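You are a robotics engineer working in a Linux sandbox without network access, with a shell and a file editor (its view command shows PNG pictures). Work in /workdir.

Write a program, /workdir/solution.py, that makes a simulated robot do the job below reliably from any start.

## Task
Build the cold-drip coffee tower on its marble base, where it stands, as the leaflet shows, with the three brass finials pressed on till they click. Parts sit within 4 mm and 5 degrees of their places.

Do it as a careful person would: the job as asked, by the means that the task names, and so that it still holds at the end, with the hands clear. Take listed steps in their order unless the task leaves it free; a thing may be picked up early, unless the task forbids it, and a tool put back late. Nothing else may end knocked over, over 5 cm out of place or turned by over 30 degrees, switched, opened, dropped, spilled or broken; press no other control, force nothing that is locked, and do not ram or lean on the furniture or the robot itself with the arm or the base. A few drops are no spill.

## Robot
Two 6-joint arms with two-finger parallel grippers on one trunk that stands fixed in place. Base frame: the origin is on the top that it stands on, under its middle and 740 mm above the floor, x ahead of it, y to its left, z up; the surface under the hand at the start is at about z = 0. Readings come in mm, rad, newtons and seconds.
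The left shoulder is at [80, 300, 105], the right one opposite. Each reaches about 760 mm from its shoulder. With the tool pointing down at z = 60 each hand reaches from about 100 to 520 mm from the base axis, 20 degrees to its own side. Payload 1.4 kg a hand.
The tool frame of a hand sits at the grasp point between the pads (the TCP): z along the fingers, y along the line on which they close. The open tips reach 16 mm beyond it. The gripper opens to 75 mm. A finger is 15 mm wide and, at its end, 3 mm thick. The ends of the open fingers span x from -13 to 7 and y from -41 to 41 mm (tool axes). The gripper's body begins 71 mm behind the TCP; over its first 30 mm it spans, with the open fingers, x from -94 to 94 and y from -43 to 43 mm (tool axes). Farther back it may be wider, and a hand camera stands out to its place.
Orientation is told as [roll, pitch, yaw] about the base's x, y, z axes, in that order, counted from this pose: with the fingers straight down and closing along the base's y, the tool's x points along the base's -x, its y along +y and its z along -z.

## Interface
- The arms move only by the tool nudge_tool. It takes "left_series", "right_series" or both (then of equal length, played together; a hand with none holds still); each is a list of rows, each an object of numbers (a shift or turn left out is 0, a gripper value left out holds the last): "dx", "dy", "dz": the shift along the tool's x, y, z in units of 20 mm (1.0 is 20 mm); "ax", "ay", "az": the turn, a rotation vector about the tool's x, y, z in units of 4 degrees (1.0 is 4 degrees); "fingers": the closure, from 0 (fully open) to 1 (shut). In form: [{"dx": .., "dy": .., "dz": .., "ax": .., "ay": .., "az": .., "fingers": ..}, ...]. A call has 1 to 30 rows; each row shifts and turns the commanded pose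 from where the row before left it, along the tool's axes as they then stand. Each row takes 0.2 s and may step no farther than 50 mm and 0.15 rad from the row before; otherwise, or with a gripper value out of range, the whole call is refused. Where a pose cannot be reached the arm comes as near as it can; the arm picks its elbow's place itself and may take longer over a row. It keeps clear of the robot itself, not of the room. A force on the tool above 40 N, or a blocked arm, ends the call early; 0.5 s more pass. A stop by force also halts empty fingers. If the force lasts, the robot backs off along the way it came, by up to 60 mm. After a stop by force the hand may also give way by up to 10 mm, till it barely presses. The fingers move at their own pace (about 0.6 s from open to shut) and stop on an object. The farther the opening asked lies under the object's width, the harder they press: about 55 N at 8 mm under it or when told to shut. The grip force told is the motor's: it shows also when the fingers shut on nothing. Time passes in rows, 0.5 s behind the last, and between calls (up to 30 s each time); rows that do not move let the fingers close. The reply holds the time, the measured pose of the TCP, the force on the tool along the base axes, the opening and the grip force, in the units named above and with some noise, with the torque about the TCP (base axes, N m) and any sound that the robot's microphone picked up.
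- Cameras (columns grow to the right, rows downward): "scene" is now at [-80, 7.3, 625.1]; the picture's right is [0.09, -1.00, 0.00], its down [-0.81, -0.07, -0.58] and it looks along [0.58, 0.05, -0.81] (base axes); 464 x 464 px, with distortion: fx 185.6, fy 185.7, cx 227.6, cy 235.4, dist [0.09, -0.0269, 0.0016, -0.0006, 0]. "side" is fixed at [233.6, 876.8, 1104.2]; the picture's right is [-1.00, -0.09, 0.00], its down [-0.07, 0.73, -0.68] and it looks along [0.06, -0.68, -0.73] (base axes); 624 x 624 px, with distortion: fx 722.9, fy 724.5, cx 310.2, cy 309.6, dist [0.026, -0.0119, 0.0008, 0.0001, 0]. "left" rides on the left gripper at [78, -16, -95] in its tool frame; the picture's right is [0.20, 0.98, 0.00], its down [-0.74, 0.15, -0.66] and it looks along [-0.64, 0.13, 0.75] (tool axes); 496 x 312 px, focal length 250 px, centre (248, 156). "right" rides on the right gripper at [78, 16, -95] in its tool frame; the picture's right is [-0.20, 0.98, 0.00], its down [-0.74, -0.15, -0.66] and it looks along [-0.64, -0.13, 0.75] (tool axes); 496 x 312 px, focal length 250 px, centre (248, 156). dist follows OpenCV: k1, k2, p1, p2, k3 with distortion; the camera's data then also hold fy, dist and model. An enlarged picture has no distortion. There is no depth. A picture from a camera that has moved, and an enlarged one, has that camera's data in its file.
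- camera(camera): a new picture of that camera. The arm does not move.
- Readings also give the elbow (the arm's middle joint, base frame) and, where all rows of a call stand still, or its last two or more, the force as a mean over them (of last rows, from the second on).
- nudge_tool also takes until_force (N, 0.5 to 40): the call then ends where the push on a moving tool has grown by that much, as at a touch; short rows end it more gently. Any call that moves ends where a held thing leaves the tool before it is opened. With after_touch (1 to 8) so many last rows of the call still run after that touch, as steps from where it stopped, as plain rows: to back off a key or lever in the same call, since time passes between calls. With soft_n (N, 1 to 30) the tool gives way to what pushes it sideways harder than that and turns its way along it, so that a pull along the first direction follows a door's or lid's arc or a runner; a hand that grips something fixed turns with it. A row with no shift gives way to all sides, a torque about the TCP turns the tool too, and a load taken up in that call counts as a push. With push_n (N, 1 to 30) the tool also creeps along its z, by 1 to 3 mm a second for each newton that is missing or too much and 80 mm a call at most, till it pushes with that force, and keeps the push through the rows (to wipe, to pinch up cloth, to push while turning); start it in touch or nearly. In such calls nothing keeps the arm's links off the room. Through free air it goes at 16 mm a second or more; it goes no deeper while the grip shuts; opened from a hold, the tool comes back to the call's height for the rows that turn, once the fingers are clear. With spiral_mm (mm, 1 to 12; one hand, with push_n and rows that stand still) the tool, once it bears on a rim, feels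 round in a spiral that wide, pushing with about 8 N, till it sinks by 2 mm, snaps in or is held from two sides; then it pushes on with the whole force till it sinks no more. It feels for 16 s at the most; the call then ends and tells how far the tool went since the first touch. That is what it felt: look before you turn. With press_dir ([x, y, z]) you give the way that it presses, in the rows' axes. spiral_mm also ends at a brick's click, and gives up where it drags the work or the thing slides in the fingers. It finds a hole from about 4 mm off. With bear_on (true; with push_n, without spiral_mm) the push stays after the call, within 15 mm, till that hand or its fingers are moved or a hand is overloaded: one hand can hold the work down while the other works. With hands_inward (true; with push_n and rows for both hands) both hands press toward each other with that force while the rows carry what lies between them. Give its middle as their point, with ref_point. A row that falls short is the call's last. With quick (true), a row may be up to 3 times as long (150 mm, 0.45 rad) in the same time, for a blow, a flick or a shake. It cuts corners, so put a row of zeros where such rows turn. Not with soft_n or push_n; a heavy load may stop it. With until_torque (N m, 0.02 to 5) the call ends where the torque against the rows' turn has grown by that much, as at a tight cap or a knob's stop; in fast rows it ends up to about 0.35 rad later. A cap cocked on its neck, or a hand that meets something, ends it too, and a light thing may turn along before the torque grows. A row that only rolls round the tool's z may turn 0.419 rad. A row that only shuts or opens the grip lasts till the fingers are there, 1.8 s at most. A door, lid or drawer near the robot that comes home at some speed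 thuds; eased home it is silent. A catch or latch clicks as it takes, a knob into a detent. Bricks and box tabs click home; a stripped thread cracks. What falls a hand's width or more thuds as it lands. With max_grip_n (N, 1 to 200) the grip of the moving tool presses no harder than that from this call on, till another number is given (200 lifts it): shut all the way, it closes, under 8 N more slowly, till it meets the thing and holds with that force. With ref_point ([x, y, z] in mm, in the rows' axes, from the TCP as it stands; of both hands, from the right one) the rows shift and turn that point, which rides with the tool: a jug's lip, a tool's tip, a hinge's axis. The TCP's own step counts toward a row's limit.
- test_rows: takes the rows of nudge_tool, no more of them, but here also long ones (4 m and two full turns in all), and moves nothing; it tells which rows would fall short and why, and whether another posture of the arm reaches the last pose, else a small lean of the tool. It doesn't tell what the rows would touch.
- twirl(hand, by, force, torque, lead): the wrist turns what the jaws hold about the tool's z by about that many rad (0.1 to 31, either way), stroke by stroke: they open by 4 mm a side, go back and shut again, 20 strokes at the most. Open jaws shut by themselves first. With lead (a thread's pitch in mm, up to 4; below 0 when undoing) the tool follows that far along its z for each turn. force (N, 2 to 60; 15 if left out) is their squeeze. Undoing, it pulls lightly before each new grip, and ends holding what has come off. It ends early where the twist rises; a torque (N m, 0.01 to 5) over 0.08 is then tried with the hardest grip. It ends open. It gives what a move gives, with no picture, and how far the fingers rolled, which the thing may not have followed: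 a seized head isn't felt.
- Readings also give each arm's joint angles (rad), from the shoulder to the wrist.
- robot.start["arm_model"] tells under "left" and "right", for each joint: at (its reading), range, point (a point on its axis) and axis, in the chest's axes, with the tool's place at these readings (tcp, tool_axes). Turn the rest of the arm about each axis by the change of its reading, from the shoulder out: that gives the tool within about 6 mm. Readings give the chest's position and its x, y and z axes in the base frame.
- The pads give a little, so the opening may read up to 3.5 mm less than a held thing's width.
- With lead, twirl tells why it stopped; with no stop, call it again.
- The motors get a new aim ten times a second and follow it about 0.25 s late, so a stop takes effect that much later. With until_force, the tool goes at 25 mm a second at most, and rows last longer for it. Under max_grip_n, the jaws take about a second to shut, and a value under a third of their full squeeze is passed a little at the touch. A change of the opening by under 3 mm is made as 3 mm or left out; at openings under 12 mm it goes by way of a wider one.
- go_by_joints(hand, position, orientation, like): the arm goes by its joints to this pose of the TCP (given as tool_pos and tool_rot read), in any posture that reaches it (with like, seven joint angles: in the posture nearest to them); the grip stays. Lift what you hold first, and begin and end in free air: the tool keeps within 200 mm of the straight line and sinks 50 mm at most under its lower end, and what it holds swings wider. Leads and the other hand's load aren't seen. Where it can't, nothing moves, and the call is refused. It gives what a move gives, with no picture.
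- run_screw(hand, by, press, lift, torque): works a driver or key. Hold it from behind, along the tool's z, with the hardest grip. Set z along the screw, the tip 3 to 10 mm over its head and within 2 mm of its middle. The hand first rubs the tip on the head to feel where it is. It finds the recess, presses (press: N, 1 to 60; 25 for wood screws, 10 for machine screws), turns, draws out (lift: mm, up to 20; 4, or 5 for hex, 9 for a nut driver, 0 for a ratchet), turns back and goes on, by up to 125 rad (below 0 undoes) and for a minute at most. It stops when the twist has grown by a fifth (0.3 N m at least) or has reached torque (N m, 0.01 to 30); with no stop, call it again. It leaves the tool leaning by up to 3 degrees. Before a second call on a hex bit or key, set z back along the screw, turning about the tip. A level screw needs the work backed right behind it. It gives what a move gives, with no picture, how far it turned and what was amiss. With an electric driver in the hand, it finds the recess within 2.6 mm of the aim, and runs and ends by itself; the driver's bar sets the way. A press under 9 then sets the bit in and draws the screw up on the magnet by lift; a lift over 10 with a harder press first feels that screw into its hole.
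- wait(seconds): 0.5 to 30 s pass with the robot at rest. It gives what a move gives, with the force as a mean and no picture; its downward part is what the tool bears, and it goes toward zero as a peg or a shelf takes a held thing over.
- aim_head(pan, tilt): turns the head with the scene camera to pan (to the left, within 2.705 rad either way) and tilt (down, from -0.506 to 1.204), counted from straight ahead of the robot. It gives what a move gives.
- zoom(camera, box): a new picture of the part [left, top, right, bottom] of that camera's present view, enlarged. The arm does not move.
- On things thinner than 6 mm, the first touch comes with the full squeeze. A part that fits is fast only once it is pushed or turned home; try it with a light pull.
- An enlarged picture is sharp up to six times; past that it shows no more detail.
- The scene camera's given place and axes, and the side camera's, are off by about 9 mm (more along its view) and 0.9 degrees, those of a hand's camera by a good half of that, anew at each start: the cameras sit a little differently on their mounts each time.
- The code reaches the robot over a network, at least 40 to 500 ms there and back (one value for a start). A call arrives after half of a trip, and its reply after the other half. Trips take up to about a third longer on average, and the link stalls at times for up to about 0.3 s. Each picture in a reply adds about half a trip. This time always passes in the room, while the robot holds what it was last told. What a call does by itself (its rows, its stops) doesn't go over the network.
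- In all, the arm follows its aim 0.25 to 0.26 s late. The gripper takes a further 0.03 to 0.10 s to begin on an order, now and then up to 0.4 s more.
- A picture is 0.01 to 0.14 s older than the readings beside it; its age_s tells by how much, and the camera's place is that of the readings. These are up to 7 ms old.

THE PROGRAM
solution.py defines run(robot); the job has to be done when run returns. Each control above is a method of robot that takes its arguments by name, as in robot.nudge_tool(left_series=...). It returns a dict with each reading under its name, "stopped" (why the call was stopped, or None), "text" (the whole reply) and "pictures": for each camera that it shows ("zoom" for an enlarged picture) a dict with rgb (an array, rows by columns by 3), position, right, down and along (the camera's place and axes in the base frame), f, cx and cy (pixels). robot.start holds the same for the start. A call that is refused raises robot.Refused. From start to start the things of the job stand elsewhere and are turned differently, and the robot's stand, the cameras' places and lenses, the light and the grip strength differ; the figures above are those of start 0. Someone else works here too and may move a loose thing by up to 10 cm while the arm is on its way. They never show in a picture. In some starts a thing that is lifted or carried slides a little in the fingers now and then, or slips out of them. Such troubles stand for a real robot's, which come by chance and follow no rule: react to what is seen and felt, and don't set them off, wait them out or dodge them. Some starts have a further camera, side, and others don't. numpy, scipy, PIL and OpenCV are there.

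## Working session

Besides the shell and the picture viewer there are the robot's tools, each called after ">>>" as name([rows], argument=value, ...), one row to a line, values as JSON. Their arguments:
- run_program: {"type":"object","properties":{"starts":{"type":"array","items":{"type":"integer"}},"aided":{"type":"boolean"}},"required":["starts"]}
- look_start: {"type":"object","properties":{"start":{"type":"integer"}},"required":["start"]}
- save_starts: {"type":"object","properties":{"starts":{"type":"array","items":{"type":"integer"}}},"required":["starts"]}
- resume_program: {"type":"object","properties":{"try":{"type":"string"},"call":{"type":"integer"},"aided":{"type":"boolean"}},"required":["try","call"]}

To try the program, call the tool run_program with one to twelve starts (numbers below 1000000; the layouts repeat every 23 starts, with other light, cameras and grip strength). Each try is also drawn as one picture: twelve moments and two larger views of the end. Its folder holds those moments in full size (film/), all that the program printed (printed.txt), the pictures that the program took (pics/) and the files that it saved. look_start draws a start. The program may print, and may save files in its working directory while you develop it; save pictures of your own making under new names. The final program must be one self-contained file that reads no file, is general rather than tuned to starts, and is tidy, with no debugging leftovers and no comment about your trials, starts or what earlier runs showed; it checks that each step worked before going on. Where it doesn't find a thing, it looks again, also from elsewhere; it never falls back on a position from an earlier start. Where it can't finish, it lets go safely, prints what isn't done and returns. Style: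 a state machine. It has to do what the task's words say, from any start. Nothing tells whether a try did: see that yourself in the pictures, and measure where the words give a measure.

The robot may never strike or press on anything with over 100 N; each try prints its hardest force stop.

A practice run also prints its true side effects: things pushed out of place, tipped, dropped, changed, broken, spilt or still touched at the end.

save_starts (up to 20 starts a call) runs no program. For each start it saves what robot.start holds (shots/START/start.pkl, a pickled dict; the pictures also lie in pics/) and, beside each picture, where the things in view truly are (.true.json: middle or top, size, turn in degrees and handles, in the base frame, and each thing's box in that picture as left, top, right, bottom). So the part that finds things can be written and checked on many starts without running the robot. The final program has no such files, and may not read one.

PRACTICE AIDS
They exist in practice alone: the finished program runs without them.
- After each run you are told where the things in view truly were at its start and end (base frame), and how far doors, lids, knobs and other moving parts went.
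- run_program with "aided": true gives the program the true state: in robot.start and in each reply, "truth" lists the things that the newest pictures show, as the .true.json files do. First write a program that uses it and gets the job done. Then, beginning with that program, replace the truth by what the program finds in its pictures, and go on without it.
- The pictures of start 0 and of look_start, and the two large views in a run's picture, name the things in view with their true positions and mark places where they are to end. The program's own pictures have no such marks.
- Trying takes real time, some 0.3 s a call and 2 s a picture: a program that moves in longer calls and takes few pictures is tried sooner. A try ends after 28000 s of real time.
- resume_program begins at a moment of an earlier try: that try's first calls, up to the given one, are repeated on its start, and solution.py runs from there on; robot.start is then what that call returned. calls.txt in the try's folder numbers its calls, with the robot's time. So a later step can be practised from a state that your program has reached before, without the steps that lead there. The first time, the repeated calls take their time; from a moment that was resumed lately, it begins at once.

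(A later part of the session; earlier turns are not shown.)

```bash
cd /workdir && cat src/a_geometry.py src/e_world.py
```

```text
"""Builds the cold-drip coffee tower on its marble base.

Every part is a solid of revolution, so one edge model serves to find it, to measure it and to keep clear of it.
A Kalman filter holds the places of the parts together with the errors of the arms and of their cameras; each
picture of the hand cameras corrects it. A state machine (class Job) takes the leaflet's steps one by one.
Lengths are in mm, angles in rad, forces in N; poses are 4 x 4 matrices in the base frame.
"""
import math
from copy import copy
from dataclasses import dataclass, field, replace
from enum import Enum, auto
from operator import itemgetter

import cv2
import numpy as np
from scipy.linalg import block_diag
from scipy.sparse.csgraph import dijkstra
from scipy.spatial.transform import Rotation

# ---------------------------------------------------------------------------------------------------- geometry

DEG = math.pi / 180
UP = np.array([0.0, 0.0, 1.0])
LEVEL = np.eye(3)
CHANCE = np.random.default_rng(0)
DOWNWARD = np.diag([-1.0, 1.0, -1.0])


def norm(v):
    return np.linalg.norm(v, axis=-1)


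def unit(v):
    v = np.asarray(v, float)
    return v / np.maximum(norm(v), 1e-12)[..., None]


def angle_between(a, b):
    return np.arccos(np.clip(np.sum(unit(a) * unit(b), -1), -1, 1))


def box_distances(points, box):
    """How far points lie outside a box that is given by its least and greatest x, y and z."""
    beyond = np.maximum(box[0] - points, points - box[1])
    return norm(np.maximum(beyond, 0)) + np.minimum(beyond.max(-1), 0)


def grid(*axes):
    """All combinations of the given values, as one flat array for each axis."""
    return [a.ravel() for a in np.meshgrid(*axes, indexing='ij')]


def turn(axis, angle):
    """Rotation matrices about the x, y or z axis (0, 1, 2)."""
    angle = np.asarray(angle, float)
    R = np.zeros(angle.shape + (3, 3))
    i, j = (axis + 1) % 3, (axis + 2) % 3
    R[..., axis, axis] = 1
    R[..., i, i] = R[..., j, j] = np.cos(angle)
    R[..., j, i] = np.sin(angle)
    R[..., i, j] = -np.sin(angle)
    return R


def rotation(vector):
    return Rotation.from_rotvec(np.array(vector, float)).as_matrix()


def alignment(a, b):
    """The smallest rotation that takes the direction a to the direction b."""
    return rotation(unit(np.cross(a, b) + [1e-9, 0, 0]) * angle_between(a, b)[..., None])


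def pose(position=(0, 0, 0), R=LEVEL):
    position = np.asarray(position, float)
    T = np.zeros(np.broadcast_shapes(position.shape[:-1], R.shape[:-2]) + (4, 4))
    T[..., :3, :3], T[..., :3, 3], T[..., 3, 3] = R, position, 1
    return T


def inverse(T):
    R = T[..., :3, :3].swapaxes(-1, -2)
    return pose(-(R @ T[..., :3, 3:])[..., 0], R)


def apply(T, points):
    return points @ T[..., :3, :3].swapaxes(-1, -2) + T[..., None, :3, 3]


def along(T, height):
    """The point at this height on the z axis of a pose."""
    return T[..., :3, 3] + height * T[..., :3, 2]


def shifted(T, shift):
    return pose(T[..., :3, 3] + shift, T[..., :3, :3])


def twist(T, x):
    """A pose shifted by x[:3] and turned by x[3:] about its own origin."""
    return pose(T[..., :3, 3] + x[..., :3], rotation(x[..., 3:6]) @ T[..., :3, :3])


def between(A, B):
    """The twist that takes the pose A to the pose B."""
    turned = Rotation.from_matrix(B[..., :3, :3] @ A[..., :3, :3].swapaxes(-1, -2)).as_rotvec()
    return np.concatenate([B[..., :3, 3] - A[..., :3, 3], turned], -1)


def motion(points, origin):
    """How points move with a twist about the origin: n x 3 x 6."""
    arm = np.cross(LEVEL, (points - origin)[:, None, :]).swapaxes(1, 2)
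    return np.concatenate([np.broadcast_to(LEVEL, arm.shape), arm], 2)


def transfer(origin, point):
    """The matrix that restates a twist about the origin as a twist about the point."""
    return np.vstack([motion(point[None], origin)[0], np.eye(6)[3:]])


def spread(shift, tilt, rise=None, spin=None):
    """The covariance of a twist; rise and spin are its parts along and about z."""
    rise = shift if rise is None else rise
    spin = tilt if spin is None else spin
    return np.diag(np.square([shift, shift, rise, tilt, tilt, spin]))


# ------------------------------------------------------------------------------------------------- world model

class Body:
    """A thing with a pose: in the base frame, or in the tool's frame while an arm holds it.

    sure tells that it has been seen closely enough to know which way it lies.
    """

    def __init__(self, kind, local, slots):
        self.kind, self.local, self.slots, self.holder = kind, local, slots, None
        self.sure = True

    @property
    def pose(self):
        return self.holder.tool() @ self.local if self.holder else self.local

    @property
    def middle(self):
        return along(self.pose, self.kind.height / 2)


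class World:
    """A Kalman filter over the errors of both arms and the poses of all things."""
    MODEL_ERROR = spread(0.15, 0.1 * DEG)
    SCENE_ERROR = spread(1, 0.3 * DEG)
    LEAST_SUPPORT = 0.6

    def __init__(self, reply):
        self.arms, self.things, self.bodies = [Arm('left'), Arm('right')], [], []
        self.covariance = np.zeros((0, 0))
        self.base = self.mat = None
        self.readings, self.uncharted = reply, []
        for arm in self.arms:
            arm.read(reply)
            arm.slots = self.new_slots(np.diag(arm.ERROR_SIZES ** 2))
            arm.camera = self.new_body(None, arm.camera_mount, spread(7, 0.45 * DEG), holder=arm)
            arm.fingers = self.new_body(None, pose(), spread(0.01, 1e-5), holder=arm)

    def new_slots(self, covariance):
        self.covariance = block_diag(self.covariance, covariance)
        return np.arange(len(self.covariance) - len(covariance), len(self.covariance))

    def new_body(self, kind, T, covariance, **ties):
        body = Body(kind, T, self.new_slots(covariance))
        self.bodies.append(body)
        self.put(body, T, covariance, **ties)
        return body

    def add(self, kind, T, covariance, anchor=None):
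        self.things.append(self.new_body(kind, T, covariance, anchor=anchor))
        return self.things[-1]

    def put(self, body, T, covariance, holder=None, anchor=None):
        """Gives a body a new pose, known that well in its holder's frame, from its anchor or else on its own."""
        tie = np.zeros((6, len(self.covariance)))
        if anchor:
            tie = transfer(anchor.pose[:3, 3], T[:3, 3]) @ self.sensitivity(anchor)
        body.local, body.holder = T, holder
        shared = tie @ self.covariance
        self.covariance[body.slots], self.covariance[:, body.slots] = shared, shared.T
        self.covariance[np.ix_(body.slots, body.slots)] = shared @ tie.T + covariance

    def lose(self, thing):
        """Gives up a thing that is not where it was; it may be anywhere in a box round that place."""
        self.things.remove(thing)
        top = MAT_TOP + max(thing.kind.height, thing.kind.radius)
        self.uncharted.append(thing.middle * [1, 1, 0] + np.array([(-130, -130, -top), (130, 130, top)]))

    def loosen(self, body, covariance):
        """Doubts a body's pose by a covariance in the base frame's axes."""
        axes = self.sensitivity(body)[:, body.slots]
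        self.covariance[np.ix_(body.slots, body.slots)] += axes.T @ covariance @ axes

    def strain(self, arm):
        """Allows for a touch, which bends the arm and may shift what it holds."""
        play = arm.slots[arm.PLAY]
        self.covariance[play, play] += (2 * arm.ERROR_SIZES[arm.PLAY]) ** 2
        if arm.held:
            self.loosen(arm.held, spread(0.5, 0.7 * DEG))

    def other(self, arm):
        return self.arms[arm is self.arms[0]]

    def read(self, reply):
        """Takes in new readings; as far as an arm has moved, its play is no longer known."""
        self.readings = reply
        for arm in self.arms:
            before = arm.q
            arm.read(reply)
            kept = math.exp(-max(norm(arm.q - before) - 0.004, 0) / 0.15)
            play = arm.slots[arm.PLAY]
            arm.errors[arm.PLAY] *= kept
            self.covariance[play] *= kept
            self.covariance[:, play] *= kept
            self.covariance[play, play] += (1 - kept ** 2) * arm.ERROR_SIZES[arm.PLAY] ** 2

    def sensitivity(self, body):
        """The twist of a body in the base frame for each of the filter's unknowns."""
        matrix = np.zeros((6, len(self.covariance)))
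        matrix[:, body.slots] = np.eye(6)
        if body.holder:
            tool = body.holder.tool()
            matrix[:, body.slots] = block_diag(tool[:3, :3], tool[:3, :3])
            matrix[:, body.holder.slots] = transfer(tool[:3, 3], body.pose[:3, 3]) @ body.holder.sensitivity()
        return matrix

    def relative(self, body, observer):
        """The same for the twist of a body as another body sees it."""
        return self.sensitivity(body) - transfer(observer.pose[:3, 3], body.pose[:3, 3]) @ self.sensitivity(observer)

    def doubt(self, body, observer):
        """How far the foot of a body may be off sideways, as another body sees it."""
        matrix = self.relative(body, observer)[:2]
        return math.sqrt(np.linalg.eigvalsh(matrix @ self.covariance @ matrix.T).max())

    def correct(self, matrix, fit, error):
        """The filter's update for a fit of matrix @ unknowns, which has this error beyond its noise."""
        damping = np.linalg.inv(np.eye(6) + fit.information @ error)
        information, shared = damping @ fit.information, self.covariance @ matrix.T
        gain = shared @ np.linalg.inv(np.eye(6) + information @ matrix @ shared)
        change = gain @ damping @ fit.evidence
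        self.covariance -= gain @ information @ shared.T
        self.covariance = (self.covariance + self.covariance.T) / 2
        for arm in self.arms:
            arm.errors += change[arm.slots]
        for body in self.bodies:
            body.local = twist(body.local, change[body.slots])

    def hidden_test(self, view, spared=()):
        """A function that tells which points the arms and the things, but for the spared ones, hide in this view."""
        hiders = [Placed(thing.kind, thing.pose) for thing in self.things if thing not in spared]

        def hidden(points):
            result = view.other_arm.hides(view.eye, points, own=False)
            if view.arm.fingers not in spared:
                result |= view.own_arm.hides(view.eye, points, own=True)
            for hider in hiders:
                result |= hider.hides(view.eye, points)
            return result
        return hidden

    def fit(self, view, kind, T, spared, covariance, least=12):
        """Searches a view for a shape near a pose and fits it there; None where less than least edge points show."""
        hidden = self.hidden_test(view, spared)
        outline = Outline(view, kind, T, hidden)
        if len(outline) < least:
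            return None
        return fit_edges([(view, hidden)], kind, T, covariance, outline.search(covariance))

    def measure(self, view, body, leeway=None):
        """Corrects the filter by a body's edges. Returns their support, or None where too little of it shows.

        If the body isn't as it should be, it is sought as far off as the covariance leeway allows, also end for end.
        """
        view.pose = view.arm.camera.pose
        matrix = self.relative(body, view.arm.camera)
        covariance = matrix @ self.covariance @ matrix.T + self.MODEL_ERROR
        fit = self.fit(view, body.kind, body.pose, [body], covariance)
        if fit and leeway is not None:
            for T in [body.pose] + ([] if body.holder else body.kind.reversals(body.pose)):
                wide = self.fit(view, body.kind, T, [body], covariance + leeway)
                if wide and wide.support > max(fit.support + 0.1, self.LEAST_SUPPORT):
                    dbg('   WIDE', body.kind.name, round(fit.support, 2), round(wide.support, 2), wide.step[:3].round(1), (wide.step[3:] / DEG).round(1), 'REVERSED' * int(T[:3, 2] @ body.pose[:3, 2] < 0))  #dbg
                    body.local, fit = body.local @ inverse(body.pose) @ T, wide
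                    self.loosen(body, leeway)
        if fit and fit.support >= self.LEAST_SUPPORT:
            self.correct(self.relative(body, view.arm.camera), fit, self.MODEL_ERROR)
            view.pose = view.arm.camera.pose
            if body.kind is SHELF and leeway is not None and not body.holder:
                self.respin(view, body)
        return fit and fit.support

    def respin(self, view, shelf):
        """Turns a shelf if its small holes, which count for little in its outline, clearly show elsewhere."""
        sights, spins = [(view, self.hidden_test(view))], pose(R=turn(2, FINE_SPINS))
        matches = np.array([edge_match(sights, SHELF_HOLES, T, np.zeros((1, 3)), 1)[0] for T in shelf.pose @ spins])
        best = np.argmax(matches)
        if abs(FINE_SPINS[best]) > 3 * DEG and matches[best] > max(7, 2.5 * np.roll(matches, -best)[4:-3].max()):
            dbg('   RESPIN', FINE_SPINS[best] / DEG, matches[best])  #dbg
            shelf.local = shelf.local @ spins[best]
            self.loosen(shelf, spread(0.5, 3 * DEG))
            self.measure(view, shelf)

    def measure_fingers(self, view):
        """Tells the camera's place on the hand from the outline of the fingers, and whether that has worked."""
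        view.arm.fingers.kind = finger_kind(view.arm.opening)
        matrix = self.relative(view.arm.fingers, view.arm.camera)
        covariance = matrix @ self.covariance @ matrix.T + self.MODEL_ERROR
        for _ in range(12):
            fit = self.fit(view, view.arm.fingers.kind, view.arm.tool(), [view.arm.fingers], covariance)
            if fit and fit.support > 0.75:
                self.correct(matrix, fit, self.MODEL_ERROR)
                return True
        return False

    def lock(self, view):
        """Corrects the arm by the whole scene; where that is farther off than expected, its errors are doubted anew."""
        arm, origin = view.arm, self.base.pose
        view.pose = arm.camera.pose
        still = [thing for thing in self.things if not thing.holder]
        scene = Kind('scene', [Placed(thing.kind, inverse(origin) @ thing.pose) for thing in still])
        matrix, anew = self.relative(self.base, arm.camera), np.diag(np.square(0.4 * arm.ERROR_SIZES))
        covariance = matrix @ self.covariance @ matrix.T + self.SCENE_ERROR
        fit = self.fit(view, scene, origin, still, covariance, 60)
        if fit and fit.support < self.LEAST_SUPPORT:
            tie = matrix[:, arm.slots]
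            wide = self.fit(view, scene, origin, still, covariance + tie @ anew @ tie.T, 150)
            if wide and wide.support > max(fit.support + 0.12, 0.55):
                self.covariance[np.ix_(arm.slots, arm.slots)] += anew
                fit = wide
                dbg('   RELOCK', wide.support, wide.step)  #dbg
        if fit and fit.support > 0.52:
            self.correct(matrix, fit, self.SCENE_ERROR)
        view.pose = arm.camera.pose
        view.locked = fit and round(fit.support, 2)  #dbg

    def observe(self, view, things, leeway=None):
        """Measures things in one view, those that fill most of it first. Returns the support for each that shows.

        leeway tells for some of them how far they may have been displaced.
        """
        self.lock(view)
        sizes = {thing: len(Outline(view, thing.kind, thing.pose, self.hidden_test(view, [thing]), 10))
                 for thing in things}
        order = sorted((thing for thing in things if sizes[thing] > 5), key=sizes.get, reverse=True)
        supports = {thing: self.measure(view, thing, (leeway or {}).get(thing)) for thing in order}
        return {thing: support for thing, support in supports.items() if support is not None}

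    def revisit(self, views):
        """Yields earlier views with the arms as they then stood."""
        now = self.readings
        for view in views:
            self.read(view.readings)
            yield view
            view.maps.clear()
        self.read(now)
```

```bash
cd /workdir && cat src/d_view.py src/j_eyes.py
```

```text
# ---------------------------------------------------------------------------------------------------- pictures

OPPONENT_COLOURS = np.array([[0.33, 0.34, 0.33], [0.7, 0, -0.7], [-0.5, 1, -0.5]], np.float32)
FINE_SHIFTS = np.transpose(grid(*[np.linspace(-1.5, 1.5, 3)] * 3))
FINE_SPINS = np.arange(-60, 60, 2) * DEG


class View:
    """One picture of a hand camera, with the readings that go with it."""

    def __init__(self, arm, other, readings, picture):
        self.arm, self.readings, self.picture, self.pose = arm, readings, picture, arm.camera.pose
        self.own_arm, self.other_arm = copy(arm), copy(other)
        self.image = cv2.GaussianBlur(picture['rgb'].astype(np.float32), (0, 0), 0.7) @ OPPONENT_COLOURS.T
        self.size = np.array(self.image.shape[1::-1])
        self.focal, self.centre = picture['f'], np.array([picture['cx'], picture['cy']]) - 0.5
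        self.grain = max(0.6, float(np.median(norm(self.image[:, 2:] - self.image[:, :-2]))) / 2)
        self.maps = {}

    @property
    def eye(self):
        return self.pose[:3, 3]

    def project(self, points):
        """Pixels and depths of points."""
        local = (points - self.eye) @ self.pose[:3, :3]
        return self.centre + self.focal * local[..., :2] / np.maximum(local[..., 2:], 1), local[..., 2]

    def rays(self, pixels):
        return np.c_[(pixels - self.centre) / self.focal, np.ones(len(pixels))] @ self.pose[:3, :3].T

    def frames(self, points, border=3):
        pixels, depth = self.project(points)
        return (depth > 15) & (pixels > border).all(-1) & (pixels < self.size - 1 - border).all(-1)

    def flow(self, points):
        """Pixels moved for each mm that the points move: n x 2 x 3."""
        axes, (pixels, depth) = self.pose[:3, :3].T, self.project(points)
        return (self.focal * axes[:2] - (pixels - self.centre)[:, :, None] * axes[2]) / depth[:, None, None]

    def peaks(self, pixels, normals, reach):
        """The offsets and strengths of the edges that cross the lines along the normals."""
        steps = np.arange(-reach - 2, reach + 3)
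        lines = pixels[:, None] + steps[:, None] * normals[:, None]
        aside = (normals[:, ::-1] * [1, -1])[:, None]
        colours = np.mean([cv2.remap(self.image, (lines + k * aside).astype(np.float32), None, cv2.INTER_LINEAR,
                                     borderMode=cv2.BORDER_REPLICATE) for k in (-2, -0.7, 0.7, 2)], 0)
        slope = norm(colours[:, 2:] - colours[:, :-2]) / 2
        before, here, after = slope[:, :-2], slope[:, 1:-1], slope[:, 2:]
        top = (here > before) & (here >= after)
        offsets = steps[2:-2] + np.where(top, (before - after) / np.minimum(2 * (before - 2 * here + after), -1e-6), 0)
        return offsets, top * here ** 4 / (here ** 4 + (1.8 * self.grain) ** 4) * np.minimum(here / 20, 1) ** 0.4

    def edge_maps(self, blur):
        """For eight directions, how much more edge there is at each pixel than round about it, in per cent."""
        if not self.maps:
            dx, dy = (cv2.Sobel(self.image, cv2.CV_32F, k, 1 - k, scale=1 / 8) for k in (1, 0))
            slopes = [norm(math.cos(a) * dx + math.sin(a) * dy) for a in np.arange(8) * math.pi / 8]
            edges = np.array([np.maximum(slopes[k] - 1.5 * slopes[k - 4], 0) ** 2 for k in range(8)])
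            self.maps[0] = np.uint8(100 * edges / (edges + (1.8 * self.grain) ** 2))
        if blur not in self.maps:
            maps = [cv2.GaussianBlur(np.float32(edge), (0, 0), blur) for edge in self.maps[0]]
            maps = [edge - cv2.blur(edge, (8 * blur + 7,) * 2) for edge in maps]
            self.maps[blur] = np.pad(np.int8(np.rint(maps)), ((0, 0), (1, 1), (1, 1)))
        return self.maps[blur]

    def lookup(self, maps, layers, pixels):
        """Values of maps that have an empty border, which stands for all that is outside the picture."""
        x, y = np.moveaxis(np.clip(pixels + 1.5, 0, self.size + 1).astype(np.int32), -1, 0)
        return maps[layers, y, x].astype(np.float32)


def power_of_two(blur):
    return int(2 ** np.clip(round(math.log2(blur)), 0, 3))


def direction_layers(normals):
    return np.rint(np.arctan2(normals[..., 1], normals[..., 0]) * 8 / math.pi).astype(int) % 8


class Outline:
    """The edge points that a thing of this kind and pose shows in a view, and how they move with its twist."""

    def __init__(self, view, kind, T, hidden, pitch=5):
        local_eye = apply(inverse(T), view.eye[None])[0]
        rows = kind.edges(local_eye, pitch / view.focal)
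        rows = rows[view.frames(apply(T, rows[:, :3]))]
        rows = rows[~kind.hides(local_eye, rows[:, :3])]
        rows = rows[~hidden(apply(T, rows[:, :3]))]
        self.view, self.points = view, apply(T, rows[:, :3])
        self.pixels, depth = view.project(self.points)
        self.scale = view.focal / depth
        flow = view.flow(self.points)
        tangents = unit(np.einsum('nij,nj->ni', flow, rows[:, 3:] @ T[:3, :3].T))
        self.normals = tangents[:, ::-1] * [-1, 1]
        self.drift = flow @ motion(self.points, T[:3, 3])
        self.jacobian = np.einsum('ni,nij->nj', self.normals, self.drift)

    def __len__(self):
        return len(self.points)

    def doubt(self, covariance):
        """How many pixels the edges may be off."""
        return math.sqrt(np.mean(np.sum(self.jacobian @ covariance * self.jacobian, 1)))

    def search(self, covariance):
        """The twist, among those that the covariance allows, that lays the outline best on the picture's edges."""
        root, doubt = np.linalg.cholesky(covariance), self.doubt(covariance)
        some = slice(0, None, 1 + len(self) // 300)
        layers, count = direction_layers(self.normals[some]), int(np.clip(200 * doubt, 1500, 5000))
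        best, width = np.zeros((1, 6)), 1.4
        while width * doubt > 1.5:
            blur = power_of_two(width * doubt / 6)
            tries = best[CHANCE.integers(len(best), size=count)] + width * CHANCE.standard_normal((count, 6))
            tries[:len(best)] = best
            pixels = self.pixels[some] + np.tensordot(tries @ root.T, self.drift[some], (1, 2))
            score = self.view.lookup(self.view.edge_maps(blur), layers, pixels).mean(1)
            best = tries[np.argsort(np.sum(tries ** 2, 1) * 0.004 * score.max() - score)[:count // 75]]
            width *= 0.45
        return root @ best[0]

    def equations(self, peaks, step, looseness):
        """Information matrix and vector for the twist, and the edges' support, when the outline moves by step."""
        offsets, strengths = peaks
        noise = np.hypot(0.8, 0.15 * self.scale)
        misses = (offsets - (self.jacobian @ step)[:, None]) / (looseness * noise)[:, None]
        near = strengths * np.exp(-0.5 * misses ** 2)
        total = near.sum(1)
        found, belief = np.sum(near * offsets, 1) / np.maximum(total, 1e-9), total / (total + 0.12)
        weighted = self.jacobian.T * (belief / noise ** 2 * min(1, 60 / len(self)))
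        return weighted @ self.jacobian, weighted @ found, belief.mean()

    def peaks(self, looseness):
        reach = int(3 * looseness * math.hypot(0.8, 0.15 * self.scale.max())) + 1
        return self.view.peaks(self.pixels, self.normals, reach)


def edge_match(sights, kind, T, shifts, blur):
    """How well a thing's edges lie on those of the views, blurred by so many mm, for each of the shifts."""
    total, count = np.zeros(len(shifts)), 30
    for view, hidden in sights:
        outline = Outline(view, kind, T, hidden, 6)
        maps = view.edge_maps(power_of_two(blur * view.focal / norm(view.eye - T[:3, 3])))
        pixels = outline.pixels + np.tensordot(shifts, outline.drift[..., :3], (1, 2))
        total += view.lookup(maps, direction_layers(outline.normals), pixels).sum(1)
        count += len(outline)
    return total / count


@dataclass
class Fit:
    """The twist that lays a thing on its edges in pictures, as information about that twist."""
    step: np.ndarray
    information: np.ndarray
    evidence: np.ndarray
    support: float
    count: int


def fit_edges(sights, kind, T, covariance, step):
    """Fits a thing's pose to its edges. sights pairs each view with a test for hidden points; None if too few show."""
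    prior = np.linalg.inv(covariance)
    for looseness in (2.5, 1.6, 1, 1):
        outlines = [Outline(view, kind, twist(T, step), hidden) for view, hidden in sights]
        outlines = [outline for outline in outlines if len(outline) > 11]
        if not outlines:
            return None
        peaks, extra = [outline.peaks(looseness) for outline in outlines], np.zeros(6)
        counts = [len(outline) for outline in outlines]
        for _ in range(3):
            matrices, vectors, supports = zip(*(o.equations(p, extra, looseness) for o, p in zip(outlines, peaks)))
            information, evidence = sum(matrices), sum(vectors)
            extra = np.linalg.solve(information + prior, evidence - prior @ step)
        evidence = evidence + information @ step
        step = step + extra
    return Fit(step, information, evidence, np.average(supports, weights=counts), sum(counts))


# ----------------------------------------------------------------------------------------------------- looking

KIT = {SHELF: 2, TANK: 1, CUP: 1, LONG_POST: 3, SHORT_POST: 3, CARAFE: 1, LID: 1, FILTER: 1, SCREEN: 1, FINIAL: 3}
# Spots on the table that the left camera looks at in a survey; the right one takes their mirror images.
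SURVEY_SPOTS = [(420, 20), (420, 20), (520, 200), (480, 380), (480, 380), (300, 380), (220, 200), (220, -60)]


def frame_round(kind, poses, margin):
    """Points that a picture has to frame to show a thing at all these poses with a margin."""
    spheres = kind.spheres()
    points = apply(np.array(poses), spheres[:, :3]).reshape(-1, 1, 3)
    return (points + (margin + spheres[:, 3].max()) * np.r_[LEVEL, -LEVEL]).reshape(-1, 3)


class Eyes:
    """Aims the hand cameras and brings what they see into the world model."""

    def __init__(self, hands):
        self.hands, self.world = hands, hands.world
        self.aims = []

    def missing(self):
        """How many parts of each kind have not been found."""
        counts = {kind: count - sum(thing.kind is kind for thing in self.world.things) for kind, count in KIT.items()}
        return {kind: count for kind, count in counts.items() if count}

    def aim(self, arm, spot, size, distance, elevation, unlike=(), spared=()):
        """Takes the camera to where it sees a spot from another side than before. Tells whether it got there."""
        for _ in range(3):
            earlier = [eye for aimed, eye in self.aims if norm(aimed - spot) < 30][-3:]
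            q = viewpoint(self.world, arm, spot, size, distance, elevation, [*unlike, *earlier], dict.fromkeys(spared))
            if q is None:
                break
            self.aims.append((spot, (arm.tool(q) @ arm.camera.local)[:3, 3]))
            if self.hands.try_to_go(arm, q):
                self.hands.set_fingers(arm, FULL_OPENING)
                return True
        return False

    def look(self, arm, things, points=None, leeway=None):
        """Takes a picture and measures the things in it. Returns the support for each that shows."""
        view = self.hands.picture(arm, points)
        supports = self.world.observe(view, things, leeway)
        dbg_view(self.world, view, things, supports)  #dbg
        return supports

    def nearest_arm(self, spot):
        """The arm that is to look at a spot, with the other one out of its way."""
        arm = min(self.world.arms, key=lambda arm: norm(arm.foot[:3, 3] - spot) + CHANCE.uniform(0, 120))
        self.hands.park(self.world.other(arm))
        return arm

    def survey(self):
        """Looks over the whole table with both arms for the base and for all parts that are missing."""
        world, views = self.world, []
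        world.uncharted = [PARTS_ANYWHERE]
        for arm in world.arms:
            self.hands.park(world.other(arm))
            views += [self.hands.picture(arm) for x, y in SURVEY_SPOTS
                      if self.aim(arm, np.array([x, arm.sign * y, 20]), 100, 310, 52 * DEG)]
        dbg_views(views)  #dbg
        if not world.base:
            self.calibrate(views)
            self.find_base(views)
        self.search(views)
        world.uncharted = []

    def calibrate(self, views):
        """Learns each camera's colour cast, and its place on the hand from the fingers, which all its views share."""
        for arm in self.world.arms:
            own = [view for view in views if view.arm is arm]
            if len(own) < 3:
                raise Setback(f'the {arm.side} camera has too few views')
            arm.colour_cast = colour_cast(own)
            blend = dict(own[0].picture, rgb=np.mean([view.picture['rgb'] for view in own], 0))
            if not self.world.measure_fingers(View(arm, self.world.other(arm), None, blend)):
                raise Setback(f'the {arm.side} camera does not make out its fingers')

    def find_base(self, views):
        """Finds the marble base by its colour and rim, then its pins; the mat lies square under it."""
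        world = self.world
        for view in world.revisit(views):
            view.pose = view.arm.camera.pose
        search = Search(world, views)
        for poses in search.suspects(BARE_BASE, 4):
            T = pose(poses[0][:3, 3])
            sights = search.sights(BARE_BASE, T, 5)
            fits = [world.fit(view, BARE_BASE, T, [], spread(20, 3 * DEG)) for view, _ in sights]
            dbg('   base?', T[:3, 3], [fit and round(fit.support, 2) for fit in fits])  #dbg
            if sum(fit.support > 0.66 for fit in fits if fit) > 2:
                break
        else:
            raise Setback('the marble base is not in sight')
        world.base = base = world.add(BARE_BASE, T, spread(20, 0.05 * DEG, 0.5, 2 * DEG))
        for view in world.revisit([view for view, _ in sights] + views):
            world.measure(view, base)
        world.mat = world.add(MAT, pose(base.pose[:3, 3]), spread(3, 0.01 * DEG, 0.1, 1 * DEG), anchor=base)
        for view in world.revisit(views):
            world.observe(view, [base, world.mat])
        spun = base.pose @ pose(R=turn(2, FINE_SPINS))
        matches = [sum(edge_match([sight], BASE, T, FINE_SHIFTS, 1).max() for sight in sights) for T in spun]
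        base.kind, base.local = BASE, spun[np.argmax(matches)]
        dbg('   base', base.pose[:3, 3], 'spin', np.argmax(matches) * 2 - 60, np.round(np.max(matches) - np.percentile(matches, [90, 50]), 2))  #dbg
        for view in world.revisit(view for view, _ in sights):
            world.observe(view, [base, world.mat])

    def search(self, views):
        """Finds the missing parts in the views and measures them there."""
        world = self.world
        for view in world.revisit(views):
            world.lock(view)
        search = Search(world, views)
        found = [thing for kind, count in self.missing().items() for thing in search.find(kind, count)]
        for view in world.revisit(views):
            supports = world.observe(view, found)
            dbg_view(world, view, found, supports)  #dbg
        return found

    def search_round(self, box):
        """Looks from three sides for what has gone astray in an uncharted box."""
        spot = box.mean(0) + 20 * UP
        arm = self.nearest_arm(spot)
        views = [self.hands.picture(arm) for _ in range(3) if self.aim(arm, spot, 160, 290, 55 * DEG)]
        dbg_views(views)  #dbg
        if views:
            self.search(views)

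    def inspect(self, thing):
        """Takes a close look at a thing, across its axis, to tell how it lies; it is lost if that doesn't show it."""
        world, kind = self.world, thing.kind
        arm, size = self.nearest_arm(thing.middle), max(kind.height, 2 * kind.radius)
        end_on = [thing.middle + way * thing.pose[:3, 2] + UP for way in (1, -1) if kind.reversals(thing.pose)]
        if not self.aim(arm, thing.middle, size, max(190, 130 + size), 50 * DEG, end_on, [thing]):
            thing.sure = True
            return
        self.look(arm, [])
        view = self.hands.picture(arm, frame_round(kind, [thing.pose], 22))
        dbg_views([view])  #dbg
        world.lose(thing)
        for thing in Search(world, [view]).find(kind, 1):
            world.measure(view, thing)
            dbg_view(world, view, [thing], {})  #dbg
            thing.sure = True
            world.uncharted.pop()
```

```bash
cd /workdir && cat src/h_hands.py src/i_grasps.py
```

```text
# ------------------------------------------------------------------------------------------------------ moving

PICTURE_SIZE = np.array([496, 312])
FOCAL_LENGTH = 250
FRICTION_LAG = np.array([0.14, 0.2, 0.17, 0.2, 0.18, 0.2]) * DEG


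class Setback(Exception):
    """A step did not go as planned; the job goes on from what is then seen."""


class Hands:
    """Moves the arms, works the fingers and takes pictures; all readings go into the world model."""

    def __init__(self, robot, world):
        self.robot, self.world = robot, world
        self.heard, self.settled = '', False
        for arm in world.arms:
            arm.command = arm.q

    def call(self, control, **arguments):
        reply = getattr(self.robot, control)(**arguments)
        self.settled = control == 'wait'
        self.world.read(reply)
        dbg_call(self, control, arguments, reply)  #dbg
        self.heard += str(reply.get('heard', ''))
        return reply

    def play(self, arm, commands, pause=1, **options):
        """Plays one row for each set of commanded joint angles. Tells whether all of them ran."""
        commands = np.vstack([arm.command, commands])
        DBG['rows'] = (arm.side, commands)  #dbg
        steps = between(arm.nominal(commands[:-1]), arm.nominal(commands[1:]))
        counts = np.ceil(np.maximum(norm(steps[:, :3]) / 46, norm(steps[:, 3:]) / 0.14) + 1e-9).astype(int)
        legs = [np.linspace(a, b, count + 1)[1:] for a, b, count in zip(commands, commands[1:], counts)]
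        poses = arm.nominal(np.vstack([arm.command] + legs))
        steps = between(pose(), inverse(poses[:-1]) @ poses[1:]) / np.repeat([20, 4 * DEG], 3)
        rows = [dict(zip(('dx', 'dy', 'dz', 'ax', 'ay', 'az'), map(float, step))) for step in steps]
        rows += [{'dx': 0.0}] * pause
        for first in range(0, len(rows), 30):
            reply = self.call('nudge_tool', **{f'{arm.side}_series': rows[first:first + 30]}, **options)
            if reply['stopped'] or any('out of reach' in key for key in reply):
                arm.command = arm.q
                return False
        arm.command = commands[-1]
        return True

    def follow(self, arm, way, push=0, learn=0.5):
        """Plays one row for each set of joint angles, with the command ahead by as much as the soft joints trail.

        They trail by their friction, by the sag under a load, which is learnt from where they come to rest, and
        by what it takes to push down with a force of push.
        """
        onward = way[-1] - np.vstack([arm.q, way])[max(-len(way) - 1, -3)]
        lead = FRICTION_LAG * np.tanh(onward / (0.15 * DEG)) + push * arm.lead_per_newton(way[-1])
        share = np.minimum(np.arange(1, len(way) + 1) / min(len(way), 4), 1)[:, None]
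        trail = between(arm.nominal(arm.q), arm.nominal(arm.command))
        done = self.play(arm, arm.displaced(way + share * lead, share * arm.sag + (1 - share) * trail))
        arm.learn_sag(way[-1], done * learn)
        return done

    def go(self, arm, goal):
        if not self.try_to_go(arm, goal):
            raise Setback(f'the {arm.side} arm has no free way')

    def try_to_go(self, arm, goal):
        """Takes the arm, with what it holds, to these joint angles. Tells whether there was a free way.

        The arm cuts corners, so it goes slowly round them and where there is little room.
        """
        load = load_spheres(arm.held.kind, arm.held.local) if arm.held else None
        outside = Obstacles(self.world, arm).clearance(arm.q[None], arm.opening, load)[0] > 0
        obstacles = Obstacles(self.world, arm, wary=outside)

        def clearance(q):
            return obstacles.clearance(q, arm.opening, load)

        way = route(clearance, arm.q, goal)
        if way is None:
            return False
        way = np.vstack([arm.q, way])
        legs = np.diff(way, axis=0) * JOINT_LEVERS
        bends = np.pad(angle_between(legs[:-1], legs[1:]), 1)
        poses, pace, chosen = arm.nominal(way), np.clip(clearance(way) / (1 + 1.5 * bends), 9, 45), [0]
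        for i in range(1, len(way) - 1):
            step = between(poses[chosen[-1]], poses[i + 1])
            limit = min(pace[chosen[-1]:i + 2].min(), 12 + 0.5 * travel(way[i], goal), 12 * len(chosen))
            if norm(step[:3]) + 100 * norm(step[3:]) > limit or norm(step[3:]) > 0.12:
                chosen.append(i)
        if not self.follow(arm, way[chosen[1:] + [-1]]):
            raise Setback(f'the {arm.side} arm was stopped on its way')
        return True

    def park(self, arm):
        if travel(arm.q, REST) > 30:
            self.go(arm, REST)

    def slide(self, arm, T, pace=8, **options):
        """Moves the tool straight to a true pose, by pace mm a row. Tells whether nothing stopped it."""
        step = between(arm.tool(), T)
        count = max(1, math.ceil(norm(step[:3]) / pace), math.ceil(norm(step[3:]) / 0.05))
        return self.follow(arm, arm.joints(twist(arm.tool(), np.linspace(0, 1, count + 1)[1:, None] * step)), **options)

    def steer(self, arm, T, tolerance, tries=3, pace=8):
        """Slides the tool to a pose, and again for as long as it is off by more than the tolerance."""
        for _ in range(tries):
            error = between(arm.tool(), T)
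            dbg('   steer', error[:3].round(1), (error[3:] / DEG).round(1))  #dbg
            if max(norm(error[:2]), abs(error[2]) / 2, norm(error[3:]) / (2 * DEG)) < tolerance:
                break
            if not self.slide(arm, T, pace):
                raise Setback(f'the {arm.side} hand was stopped')

    def set_fingers(self, arm, opening, **options):
        if abs(opening - arm.opening) > 1.5:
            closure = float(np.clip(1 - opening / FULL_OPENING, 0, 1))
            self.call('nudge_tool', **{f'{arm.side}_series': [{'fingers': closure}]}, **options)

    def picture(self, arm, points=None):
        """A view from the arm's camera: all of it, or enlarged to what frames the points."""
        if not self.settled:
            self.call('wait', seconds=0.5)
        box = None if points is None else framing(apply(inverse(arm.camera.pose), points))
        if box:
            picture = self.robot.zoom(camera=arm.side, box=box)['pictures']['zoom']
        else:
            picture = self.robot.camera(camera=arm.side)['pictures'][arm.side]
        DBG['calls'] += 1  #dbg
        return View(arm, self.world.other(arm), self.world.readings, picture)


def framing(points):
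    """The box of a hand camera's picture that frames points given in its axes; None if that is nearly all of it."""
    pixels = PICTURE_SIZE / 2 + FOCAL_LENGTH * points[:, :2] / np.maximum(points[:, 2:], 20)
    low, high = np.clip([pixels.min(0), pixels.max(0)], 0, PICTURE_SIZE)
    share = max(((high - low) / PICTURE_SIZE).max(), 0.2)
    if share > 0.9:
        return None
    half = share * PICTURE_SIZE / 2
    middle = np.clip((low + high) / 2, half, PICTURE_SIZE - half)
    return np.r_[middle - half, middle + half].clip(0).tolist()


def load_spheres(kind, local):
    spheres = kind.spheres()
    return np.c_[apply(local, spheres[:, :3]), spheres[:, 3]]


# ------------------------------------------------------------------------------------------------------ grasps

SLANT_STEP = 5 * DEG
SLANTS = np.arange(-180 * DEG, 179 * DEG, SLANT_STEP)
SPINS = np.arange(0, 359 * DEG, 15 * DEG)
HOVER = 14
STAND_OFF = 40
REGRASP_COST = 1.5


@dataclass
class Handling:
    """How a kind of part is handled.

    grips are (height on its axis, mm toward the fingertips, mm off its axis, tilt of the line on which the fingers
    close), the best one first, and width is how wide the part is there.
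    depth is how far it goes into its seat and proud how far short of that it may stop, squeeze the force of the grip,
    room the gap at each open finger, leeway and fall how far it may be tilted and above its seat when it is let go,
    period the spin after which it fits again, and press the most force that it may take to snap it home.
    """
    grips: list
    width: float
    depth: float
    proud: float = 2.5
    squeeze: float = 200
    room: float = 8
    leeway: float = 0
    fall: float = 0
    period: float = SPINS[1]
    press: float = 0

    @property
    def opening(self):
        return min(self.width + 2 * self.room, FULL_OPENING)

    @property
    def rise(self):
        return min(self.depth, 35) + HOVER

    def holds(self, opening):
        """Whether shut fingers that read this opening have the part by its grip."""
        return -7 < opening - self.width < 4.5


def grips_along(heights, pad):
    return [(height, pad, 0, 0) for height in heights]


POST_HANDLING = Handling(grips_along((58, 75, 92), 3) + grips_along((60, 90, 28), 10), 18.6, depth=11)
HANDLING = {
    CARAFE: Handling([(80, 5, 0, 0)], 52.6, depth=3, squeeze=30, room=10),
    LONG_POST: POST_HANDLING,
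    SHORT_POST: POST_HANDLING,
    SHELF: Handling([(8, 8, 47, 0), (8, 8, -47, 0)], 57, depth=PIN_LENGTH, room=7.5, period=120 * DEG),
    CUP: Handling(grips_along((70,), 0) + grips_along((70, 42), 9), 56, depth=STEP, squeeze=30, room=9),
    FILTER: Handling([(42, 9, 0, 0)], 14, depth=52.5, room=5, fall=4),
    SCREEN: Handling([(21, 9, 0, 0)], 30, depth=5),
    FINIAL: Handling([(17, 8, 0, 0), (17, 11.5, 0, 0), (13.25, 10, 0, 90 * DEG)], 22, depth=11, proud=4.5, room=6.5,
                     press=26),
    TANK: Handling(grips_along((68, 88), 0) + grips_along((68, 100, 42), 9), 56, depth=STEP, squeeze=30, room=9),
    LID: Handling([(26.5, 8, 0, 0)], 19.6, depth=7, proud=4, leeway=16 * DEG),
}


def putting_by(kind):
    """The handling for setting a part down on its way; it may be tilted so far that its far end drops a little."""
    leeway = min(math.atan(11 / max(kind.radius, kind.height / 2)), 21 * DEG)
    return replace(HANDLING[kind], depth=0, proud=8, leeway=leeway, fall=0, period=SPINS[1], press=0)


@dataclass
class Plan:
    """One arm's way to move a part: grasp is the tool's pose in the part's frame; rest is a stop on the way."""
    cost: float = np.inf
    arm: Arm = None
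    part: Body = None
    grasp: np.ndarray = None
    rest: np.ndarray = None


def cheapest(plans):
    """The best of the plans, or None if none of them can be done."""
    return min((plan for plan in plans if plan and np.isfinite(plan.cost)), key=lambda plan: plan.cost, default=None)


def grasp_poses(kind):
    """The tool's poses in a part's frame, by grip, slant and spin, and what each grip and slant costs."""
    height, pad, offset, tilt = np.array(HANDLING[kind].grips, float).T
    centres, tips = pose(np.c_[0 * pad, offset, height], turn(0, tilt)), pose(-pad[:, None] * UP)
    grasps = centres[:, None] @ pose(R=turn(1, -SLANTS) @ DOWNWARD) @ tips[:, None]
    costs = 0.4 * np.abs(SLANTS - 45 * DEG) + (0.25 * np.arange(len(pad)) * (offset == 0) + tilt)[:, None]
    return pose(R=turn(2, SPINS)) @ grasps[:, :, None], costs


def stance_costs(world, arm, part, T, tools, opening, rise, press=0):
    """What it costs the arm to work at these tool poses on a part at the pose T; inf where it can't.

    From there it has to be able to raise the part by rise mm, and to press it down with a force of press.
    """
    shape, tools = tools.shape[:-2], tools.reshape(-1, 4, 4)
    costs = np.full(len(tools), np.inf)
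    q, raised = arm.joints(tools), [arm.joints(shifted(tools, share * rise * UP)) for share in (0.5, 1)]
    lead = press * arm.lead_per_newton(q) if press else 0 * q
    room = np.min([slack(q), slack(raised[-1]), slack(q + lead) + 0.04], 0)
    lowest = apply(tools, arm.bulk[:, :3])[..., 2] - arm.bulk[:, 3]
    able = np.flatnonzero((room > 0.025) & (lowest.min(1) > 0))
    fingers, rest = np.zeros((2, len(tools)))
    fingers[able], rest[able] = Obstacles(world, arm, {part: T}, parked=True, wary=False).gaps(q[able], opening)
    overhead = Obstacles(world, arm, {part: None}, parked=True, wary=False)
    able = able[(fingers[able] > -1) & (rest[able] > 2)]
    for above in raised:
        rest[able] = np.minimum(rest[able], overhead.gaps(above[able], opening)[1])
    able = able[rest[able] > 2]
    costs[able] = (0.04 / (room[able] - 0.01) + 1.5 * np.exp(-fingers[able] / 3) + 3 * np.exp(-rest[able] / 10)
                   + 0.15 * np.sum(q[able, 4:] ** 2, 1) + 0.06 * q[able, 4] ** 8 + 2 * np.abs(lead[able]).max(1))
    return costs.reshape(shape)


def station(world, arm, part, T, wanted=None, press=0):
    """The stance costs for all grasps of a part at this pose, or for the wanted grips and slants alone."""
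    handling, (grasps, _) = HANDLING[part.kind], grasp_poses(part.kind)
    costs = np.full(grasps.shape[:3], np.inf)
    wanted = np.ones(grasps.shape[:2], bool) if wanted is None else wanted
    costs[wanted] = stance_costs(world, arm, part, T, T @ grasps[wanted], handling.opening, handling.rise, press)
    return costs


def arrival(world, arm, part, seat, handling):
    """What it costs to bring a part in each grasp to a seat: it may be spun on the way, and tilted a little."""
    costs = station(world, arm, part, shifted(seat, handling.fall * UP), press=handling.press)
    costs = np.min([np.roll(costs, k, 2) for k in range(0, len(SPINS), round(handling.period / SPINS[1]))], 0)
    reach = int(handling.leeway / SLANT_STEP)
    return np.min([np.roll(costs, k, 1) + 0.5 * abs(k) for k in range(-reach, reach + 1)], 0)


def best_grasp(world, arm, part, onward, failed, rest=None):
    """The plan for the grasp that costs least, with what it costs onward; grasps like the failed ones cost more."""
    grasps, preference = grasp_poses(part.kind)
    costs = onward + preference[..., None] + station(world, arm, part, part.pose, np.isfinite(onward).any(2))
    for plan in failed:
        if plan.arm is arm and plan.part is part:
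            costs += 0.7 * np.exp(-np.square(angle_between(grasps[..., :3, 2], plan.grasp[:3, 2]) / (20 * DEG)))
    index = np.unravel_index(np.argmin(costs), costs.shape)
    return Plan(costs[index], arm, part, grasps[index], rest)


def plan_move(world, parts, seat, failed):
    """The cheapest way to bring one of these parts, all of one kind, straight to the seat; None if there is none."""
    plans = []
    for arm in world.arms:
        onward = arrival(world, arm, parts[0], seat, HANDLING[parts[0].kind])
        plans += [best_grasp(world, arm, part, onward, failed) for part in parts]
    return cheapest(plans)


def resting_places(world, part):
    """Poses in which a part can be put by: at free spots of the table and on empty holders."""
    kind, site = part.kind, world.mat.pose
    taken = np.vstack([tube_rows(thing.pose, thing.kind.tubes) for thing in world.things if thing is not part])
    spots = np.transpose(grid(np.arange(-230, 100, 15), np.arange(-345, 346, 15)))
    off_mat = np.maximum(ROOM[1, 0, :2] - spots, spots - ROOM[1, 1, :2]).max(1)
    spots = apply(site, np.c_[spots, -MAT_TOP * (off_mat > 0)])
    room = np.minimum(tube_distances(spots + 20 * UP, taken).min(1), 2 * np.abs(off_mat)).clip(None, 110)
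    places = []
    for handy in ((230, 0, 0), (330, 250, 0), (330, -250, 0)):
        best = np.argmax(room - 0.3 * norm(spots - handy))
        if room[best] > max(kind.radius, kind.height / 2) + 10:
            places += list(shifted(kind.stances(8), spots[best]))
    return places + [top for top in holder_tops(world, kind) if tube_distances(along(top, 8)[None], taken).min() > 22]


def stopovers(world, part, seat):
    """Yields the resting places for a part, each with what it costs to take it on from there to its seat."""
    onward = {arm: arrival(world, arm, part, seat, HANDLING[part.kind]) for arm in world.arms}
    for rest in resting_places(world, part):
        yield rest, REGRASP_COST + min((costs + station(world, arm, part, rest, np.isfinite(costs).any(2))).min()
                                       for arm, costs in onward.items())


def plan_detour(world, part, seat, failed):
    """The cheapest way to put a part by so that a new grasp takes it to its seat; None if there is none."""
    handling = putting_by(part.kind)
    return cheapest(best_grasp(world, arm, part, cost + arrival(world, arm, part, rest, handling), failed, rest)
                    for rest, cost in stopovers(world, part, seat) if np.isfinite(cost) for arm in world.arms)


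def plan_placing(world, arm, seat, handling):
    """What it costs the arm to set what it holds on a seat, and the best pose for it, seen from the seat."""
    part, R = arm.held, seat[:3, :3]
    reach = int(handling.leeway / (2 * DEG))
    spins, tilts = grid(np.arange(0, 359 * DEG, handling.period), np.arange(-reach, reach + 1) * 2 * DEG)
    turns = turn(2, spins) @ rotation(tilts[:, None] * unit(part.local[1, :3] * [1, 1, 0]))
    lifts = (part.kind.foot_height(angle_between((R @ turns)[..., 2], UP))
             - part.kind.foot_height(angle_between(R[:, 2], UP)))
    fits = pose(lifts[:, None] * R[2], turns)
    tools = shifted(seat @ fits, handling.fall * UP) @ inverse(part.local)
    costs = stance_costs(world, arm, part, None, tools, arm.opening + handling.room,
                         handling.depth - handling.fall + HOVER / 2, handling.press)
    costs += 0.15 * np.abs(tilts) / DEG
    return costs.min(), fits[np.argmin(costs)]


def plan_putting_by(world, plan, seat):
    """The plan changed so that what its arm holds is set down, best where it can be taken on; None if it can't be."""
    handling = putting_by(plan.part.kind)
    return cheapest(replace(plan, cost=min(cost, 30) + plan_placing(world, plan.arm, rest, handling)[0], rest=rest)
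                    for rest, cost in stopovers(world, plan.part, seat))


def stand_off(world, arm, tool, opening):
    """A pose from which the open hand comes to this pose of the tool, or to which it leaves, on a free line."""
    angles = np.arange(-60, 61, 15) * DEG
    ways = np.outer(np.sin(angles), tool[:3, 0]) - np.outer(np.cos(angles), tool[:3, 2])
    lengths = np.array([0.15, 0.3, 0.5, 0.75, 1]) * STAND_OFF
    poses = shifted(tool, ways[:, None] * lengths[:, None])
    q = arm.joints(poses.reshape(-1, 4, 4))
    gaps = Obstacles(world, arm, wary=False).gaps(q, opening)
    fingers, rest = np.reshape(gaps, (2, len(ways), -1))
    costs = (np.sum(np.exp(-fingers / 3) + 2 * np.exp(-rest / 8), 1) + 0.1 * np.abs(angles)
             + 100 * np.maximum(0.04 - slack(q), 0).reshape(len(ways), -1).max(1))
    return poses[np.argmin(costs), -1]
```

```bash
cd /workdir && grep -n "long post 3" runs/027_start121/log.txt | head -40; wc -l runs/027_start121/log.txt; cat dbg.py
```

```text
185:long post 3 left cost 0.9 slant 60 from [357. 141.  79.] [ 0.01 -0.    1.  ] rest False
230:SETBACK long post 3 the part is not in its place
259:SETBACK long post 3 the part is not in its place
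291:SETBACK long post 3 the part is not in its place
318:SETBACK long post 3 the part is not in its place
337:SETBACK long post 3 what is to bear the part is not as it was
348:SETBACK long post 3 what is to bear the part is not as it was
359:SETBACK long post 3 what is to bear the part is not as it was
370:SETBACK long post 3 what is to bear the part is not as it was
381:SETBACK long post 3 what is to bear the part is not as it was
392:SETBACK long post 3 what is to bear the part is not as it was
420 runs/027_start121/log.txt


# ---- development hooks
import pickle, time, os, traceback
np.set_printoptions(suppress=True, linewidth=200, precision=2)
DBG = {'calls': 0, 'views': 0, 'truth': [], 'log': open('log.txt', 'w')}
def dbg(*a):
    print(*a, file=DBG['log'], flush=True)
def dbg_twist(A, B):
    d = between(A, B); return '%s %s' % (d[:3].round(1), (d[3:] / DEG).round(1))
def dbg_call(hands, control, arguments, reply):
    DBG['calls'] += 1
    known = ('time', 'left_', 'right_', 'left joints allow', 'right joints allow', 'chest', 'head pan', 'stops so', 'stopped', 'text', 'pictures', 'truth')
    odd = {k: v for k, v in reply.items() if not k.startswith(known)}
    if reply['stopped'] or odd or 'push_n' in arguments:
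        dbg('   !!', reply['stopped'], odd, [l for l in reply['text'].split('\n') if not l.startswith(known)][:6])
        if 'rows' in DBG:
            with open('rows_%d.pkl' % DBG['calls'], 'wb') as f: pickle.dump((DBG['rows'], [a.q for a in hands.world.arms], reply['text']), f)
def dbg_state(job, state):
    w = job.world
    dbg('[%s] t=%.0f cpu=%.0f call=%d' % (state.name, w.readings['time'], time.process_time(), DBG['calls']))
    if state in (State.CHOOSE, State.SEAT, State.RECOVER):
        robot = job.robot; job.hands.robot = job.robot = None
        readings, w.readings = w.readings, {k: v for k, v in w.readings.items() if k != 'pictures'}
        with open('state_%d.pkl' % DBG['calls'], 'wb') as f: DbgPickler(f).dump((job, state.name))
        job.hands.robot = job.robot = robot; w.readings = readings
    if STOP and eval(STOP): raise KeyError('stop')
class DbgPickler(pickle.Pickler):
    def persistent_id(self, o):
        if isinstance(o, (Kind, type)):
            for k, v in globals().items():
                if v is o: return k
        return None
class DbgUnpickler(pickle.Unpickler):
    def persistent_load(self, k): return globals()[k]
def dbg_draw(world, view, things, scale=1.5):
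    im = cv2.resize((255 * (view.picture['rgb'][:, :, ::-1] / 255) ** 0.7).astype(np.uint8), None, fx=scale, fy=scale, interpolation=cv2.INTER_CUBIC)
    for t in things:
        o = Outline(view, t.kind, t.pose, world.hidden_test(view, [t]), 7)
        for p in (o.pixels + 0.5) * scale - 0.5: cv2.circle(im, (int(p[0] * 16), int(p[1] * 16)), 10, (0, 255, 0), -1, cv2.LINE_AA, 4)
    return im[::-1, ::-1]
def dbg_pack(view):
    return dict(side=view.arm.side, pose=view.pose, pic={k: v for k, v in view.picture.items() if k != 'rgb'}, png=cv2.imencode('.png', view.picture['rgb'])[1],
                readings={k: v for k, v in view.readings.items() if k != 'pictures'})
def dbg_views(views):
    with open('set_%d.pkl' % DBG['calls'], 'wb') as f: pickle.dump([dbg_pack(v) for v in views], f)
    dbg('   set_%d' % DBG['calls'], len(views))
def dbg_view(world, view, things, supports):
    DBG['views'] += 1
    cv2.imwrite('v%03d.jpg' % DBG['views'], dbg_draw(world, view, things))
    with open('v%03d.pkl' % DBG['views'], 'wb') as f:
        pickle.dump(dict(dbg_pack(view), things=[(t.kind.name, t.pose, t.holder is not None, t in things) for t in world.things],
                         arms=[(a.q, a.errors.copy(), a.opening) for a in world.arms]), f)
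    dbg('   v%03d' % DBG['views'], view.arm.side[0], 'lock', getattr(view, 'locked', None), ' '.join('%s:%.2f' % (t.kind.name.split()[0], s) for t, s in supports.items()))
STOP = ''
def run(robot):
    try:
        if RESUME:
            with open(RESUME, 'rb') as f: job, state = DbgUnpickler(f).load()
            job.hands.robot = job.robot = robot; DBG['calls'] = int(RESUME.split('_')[-1][:-4])
            job.run(State[state])
        else:
            Job(robot).run()
    except Exception:
        dbg(traceback.format_exc()); print(traceback.format_exc()[-300:])
```

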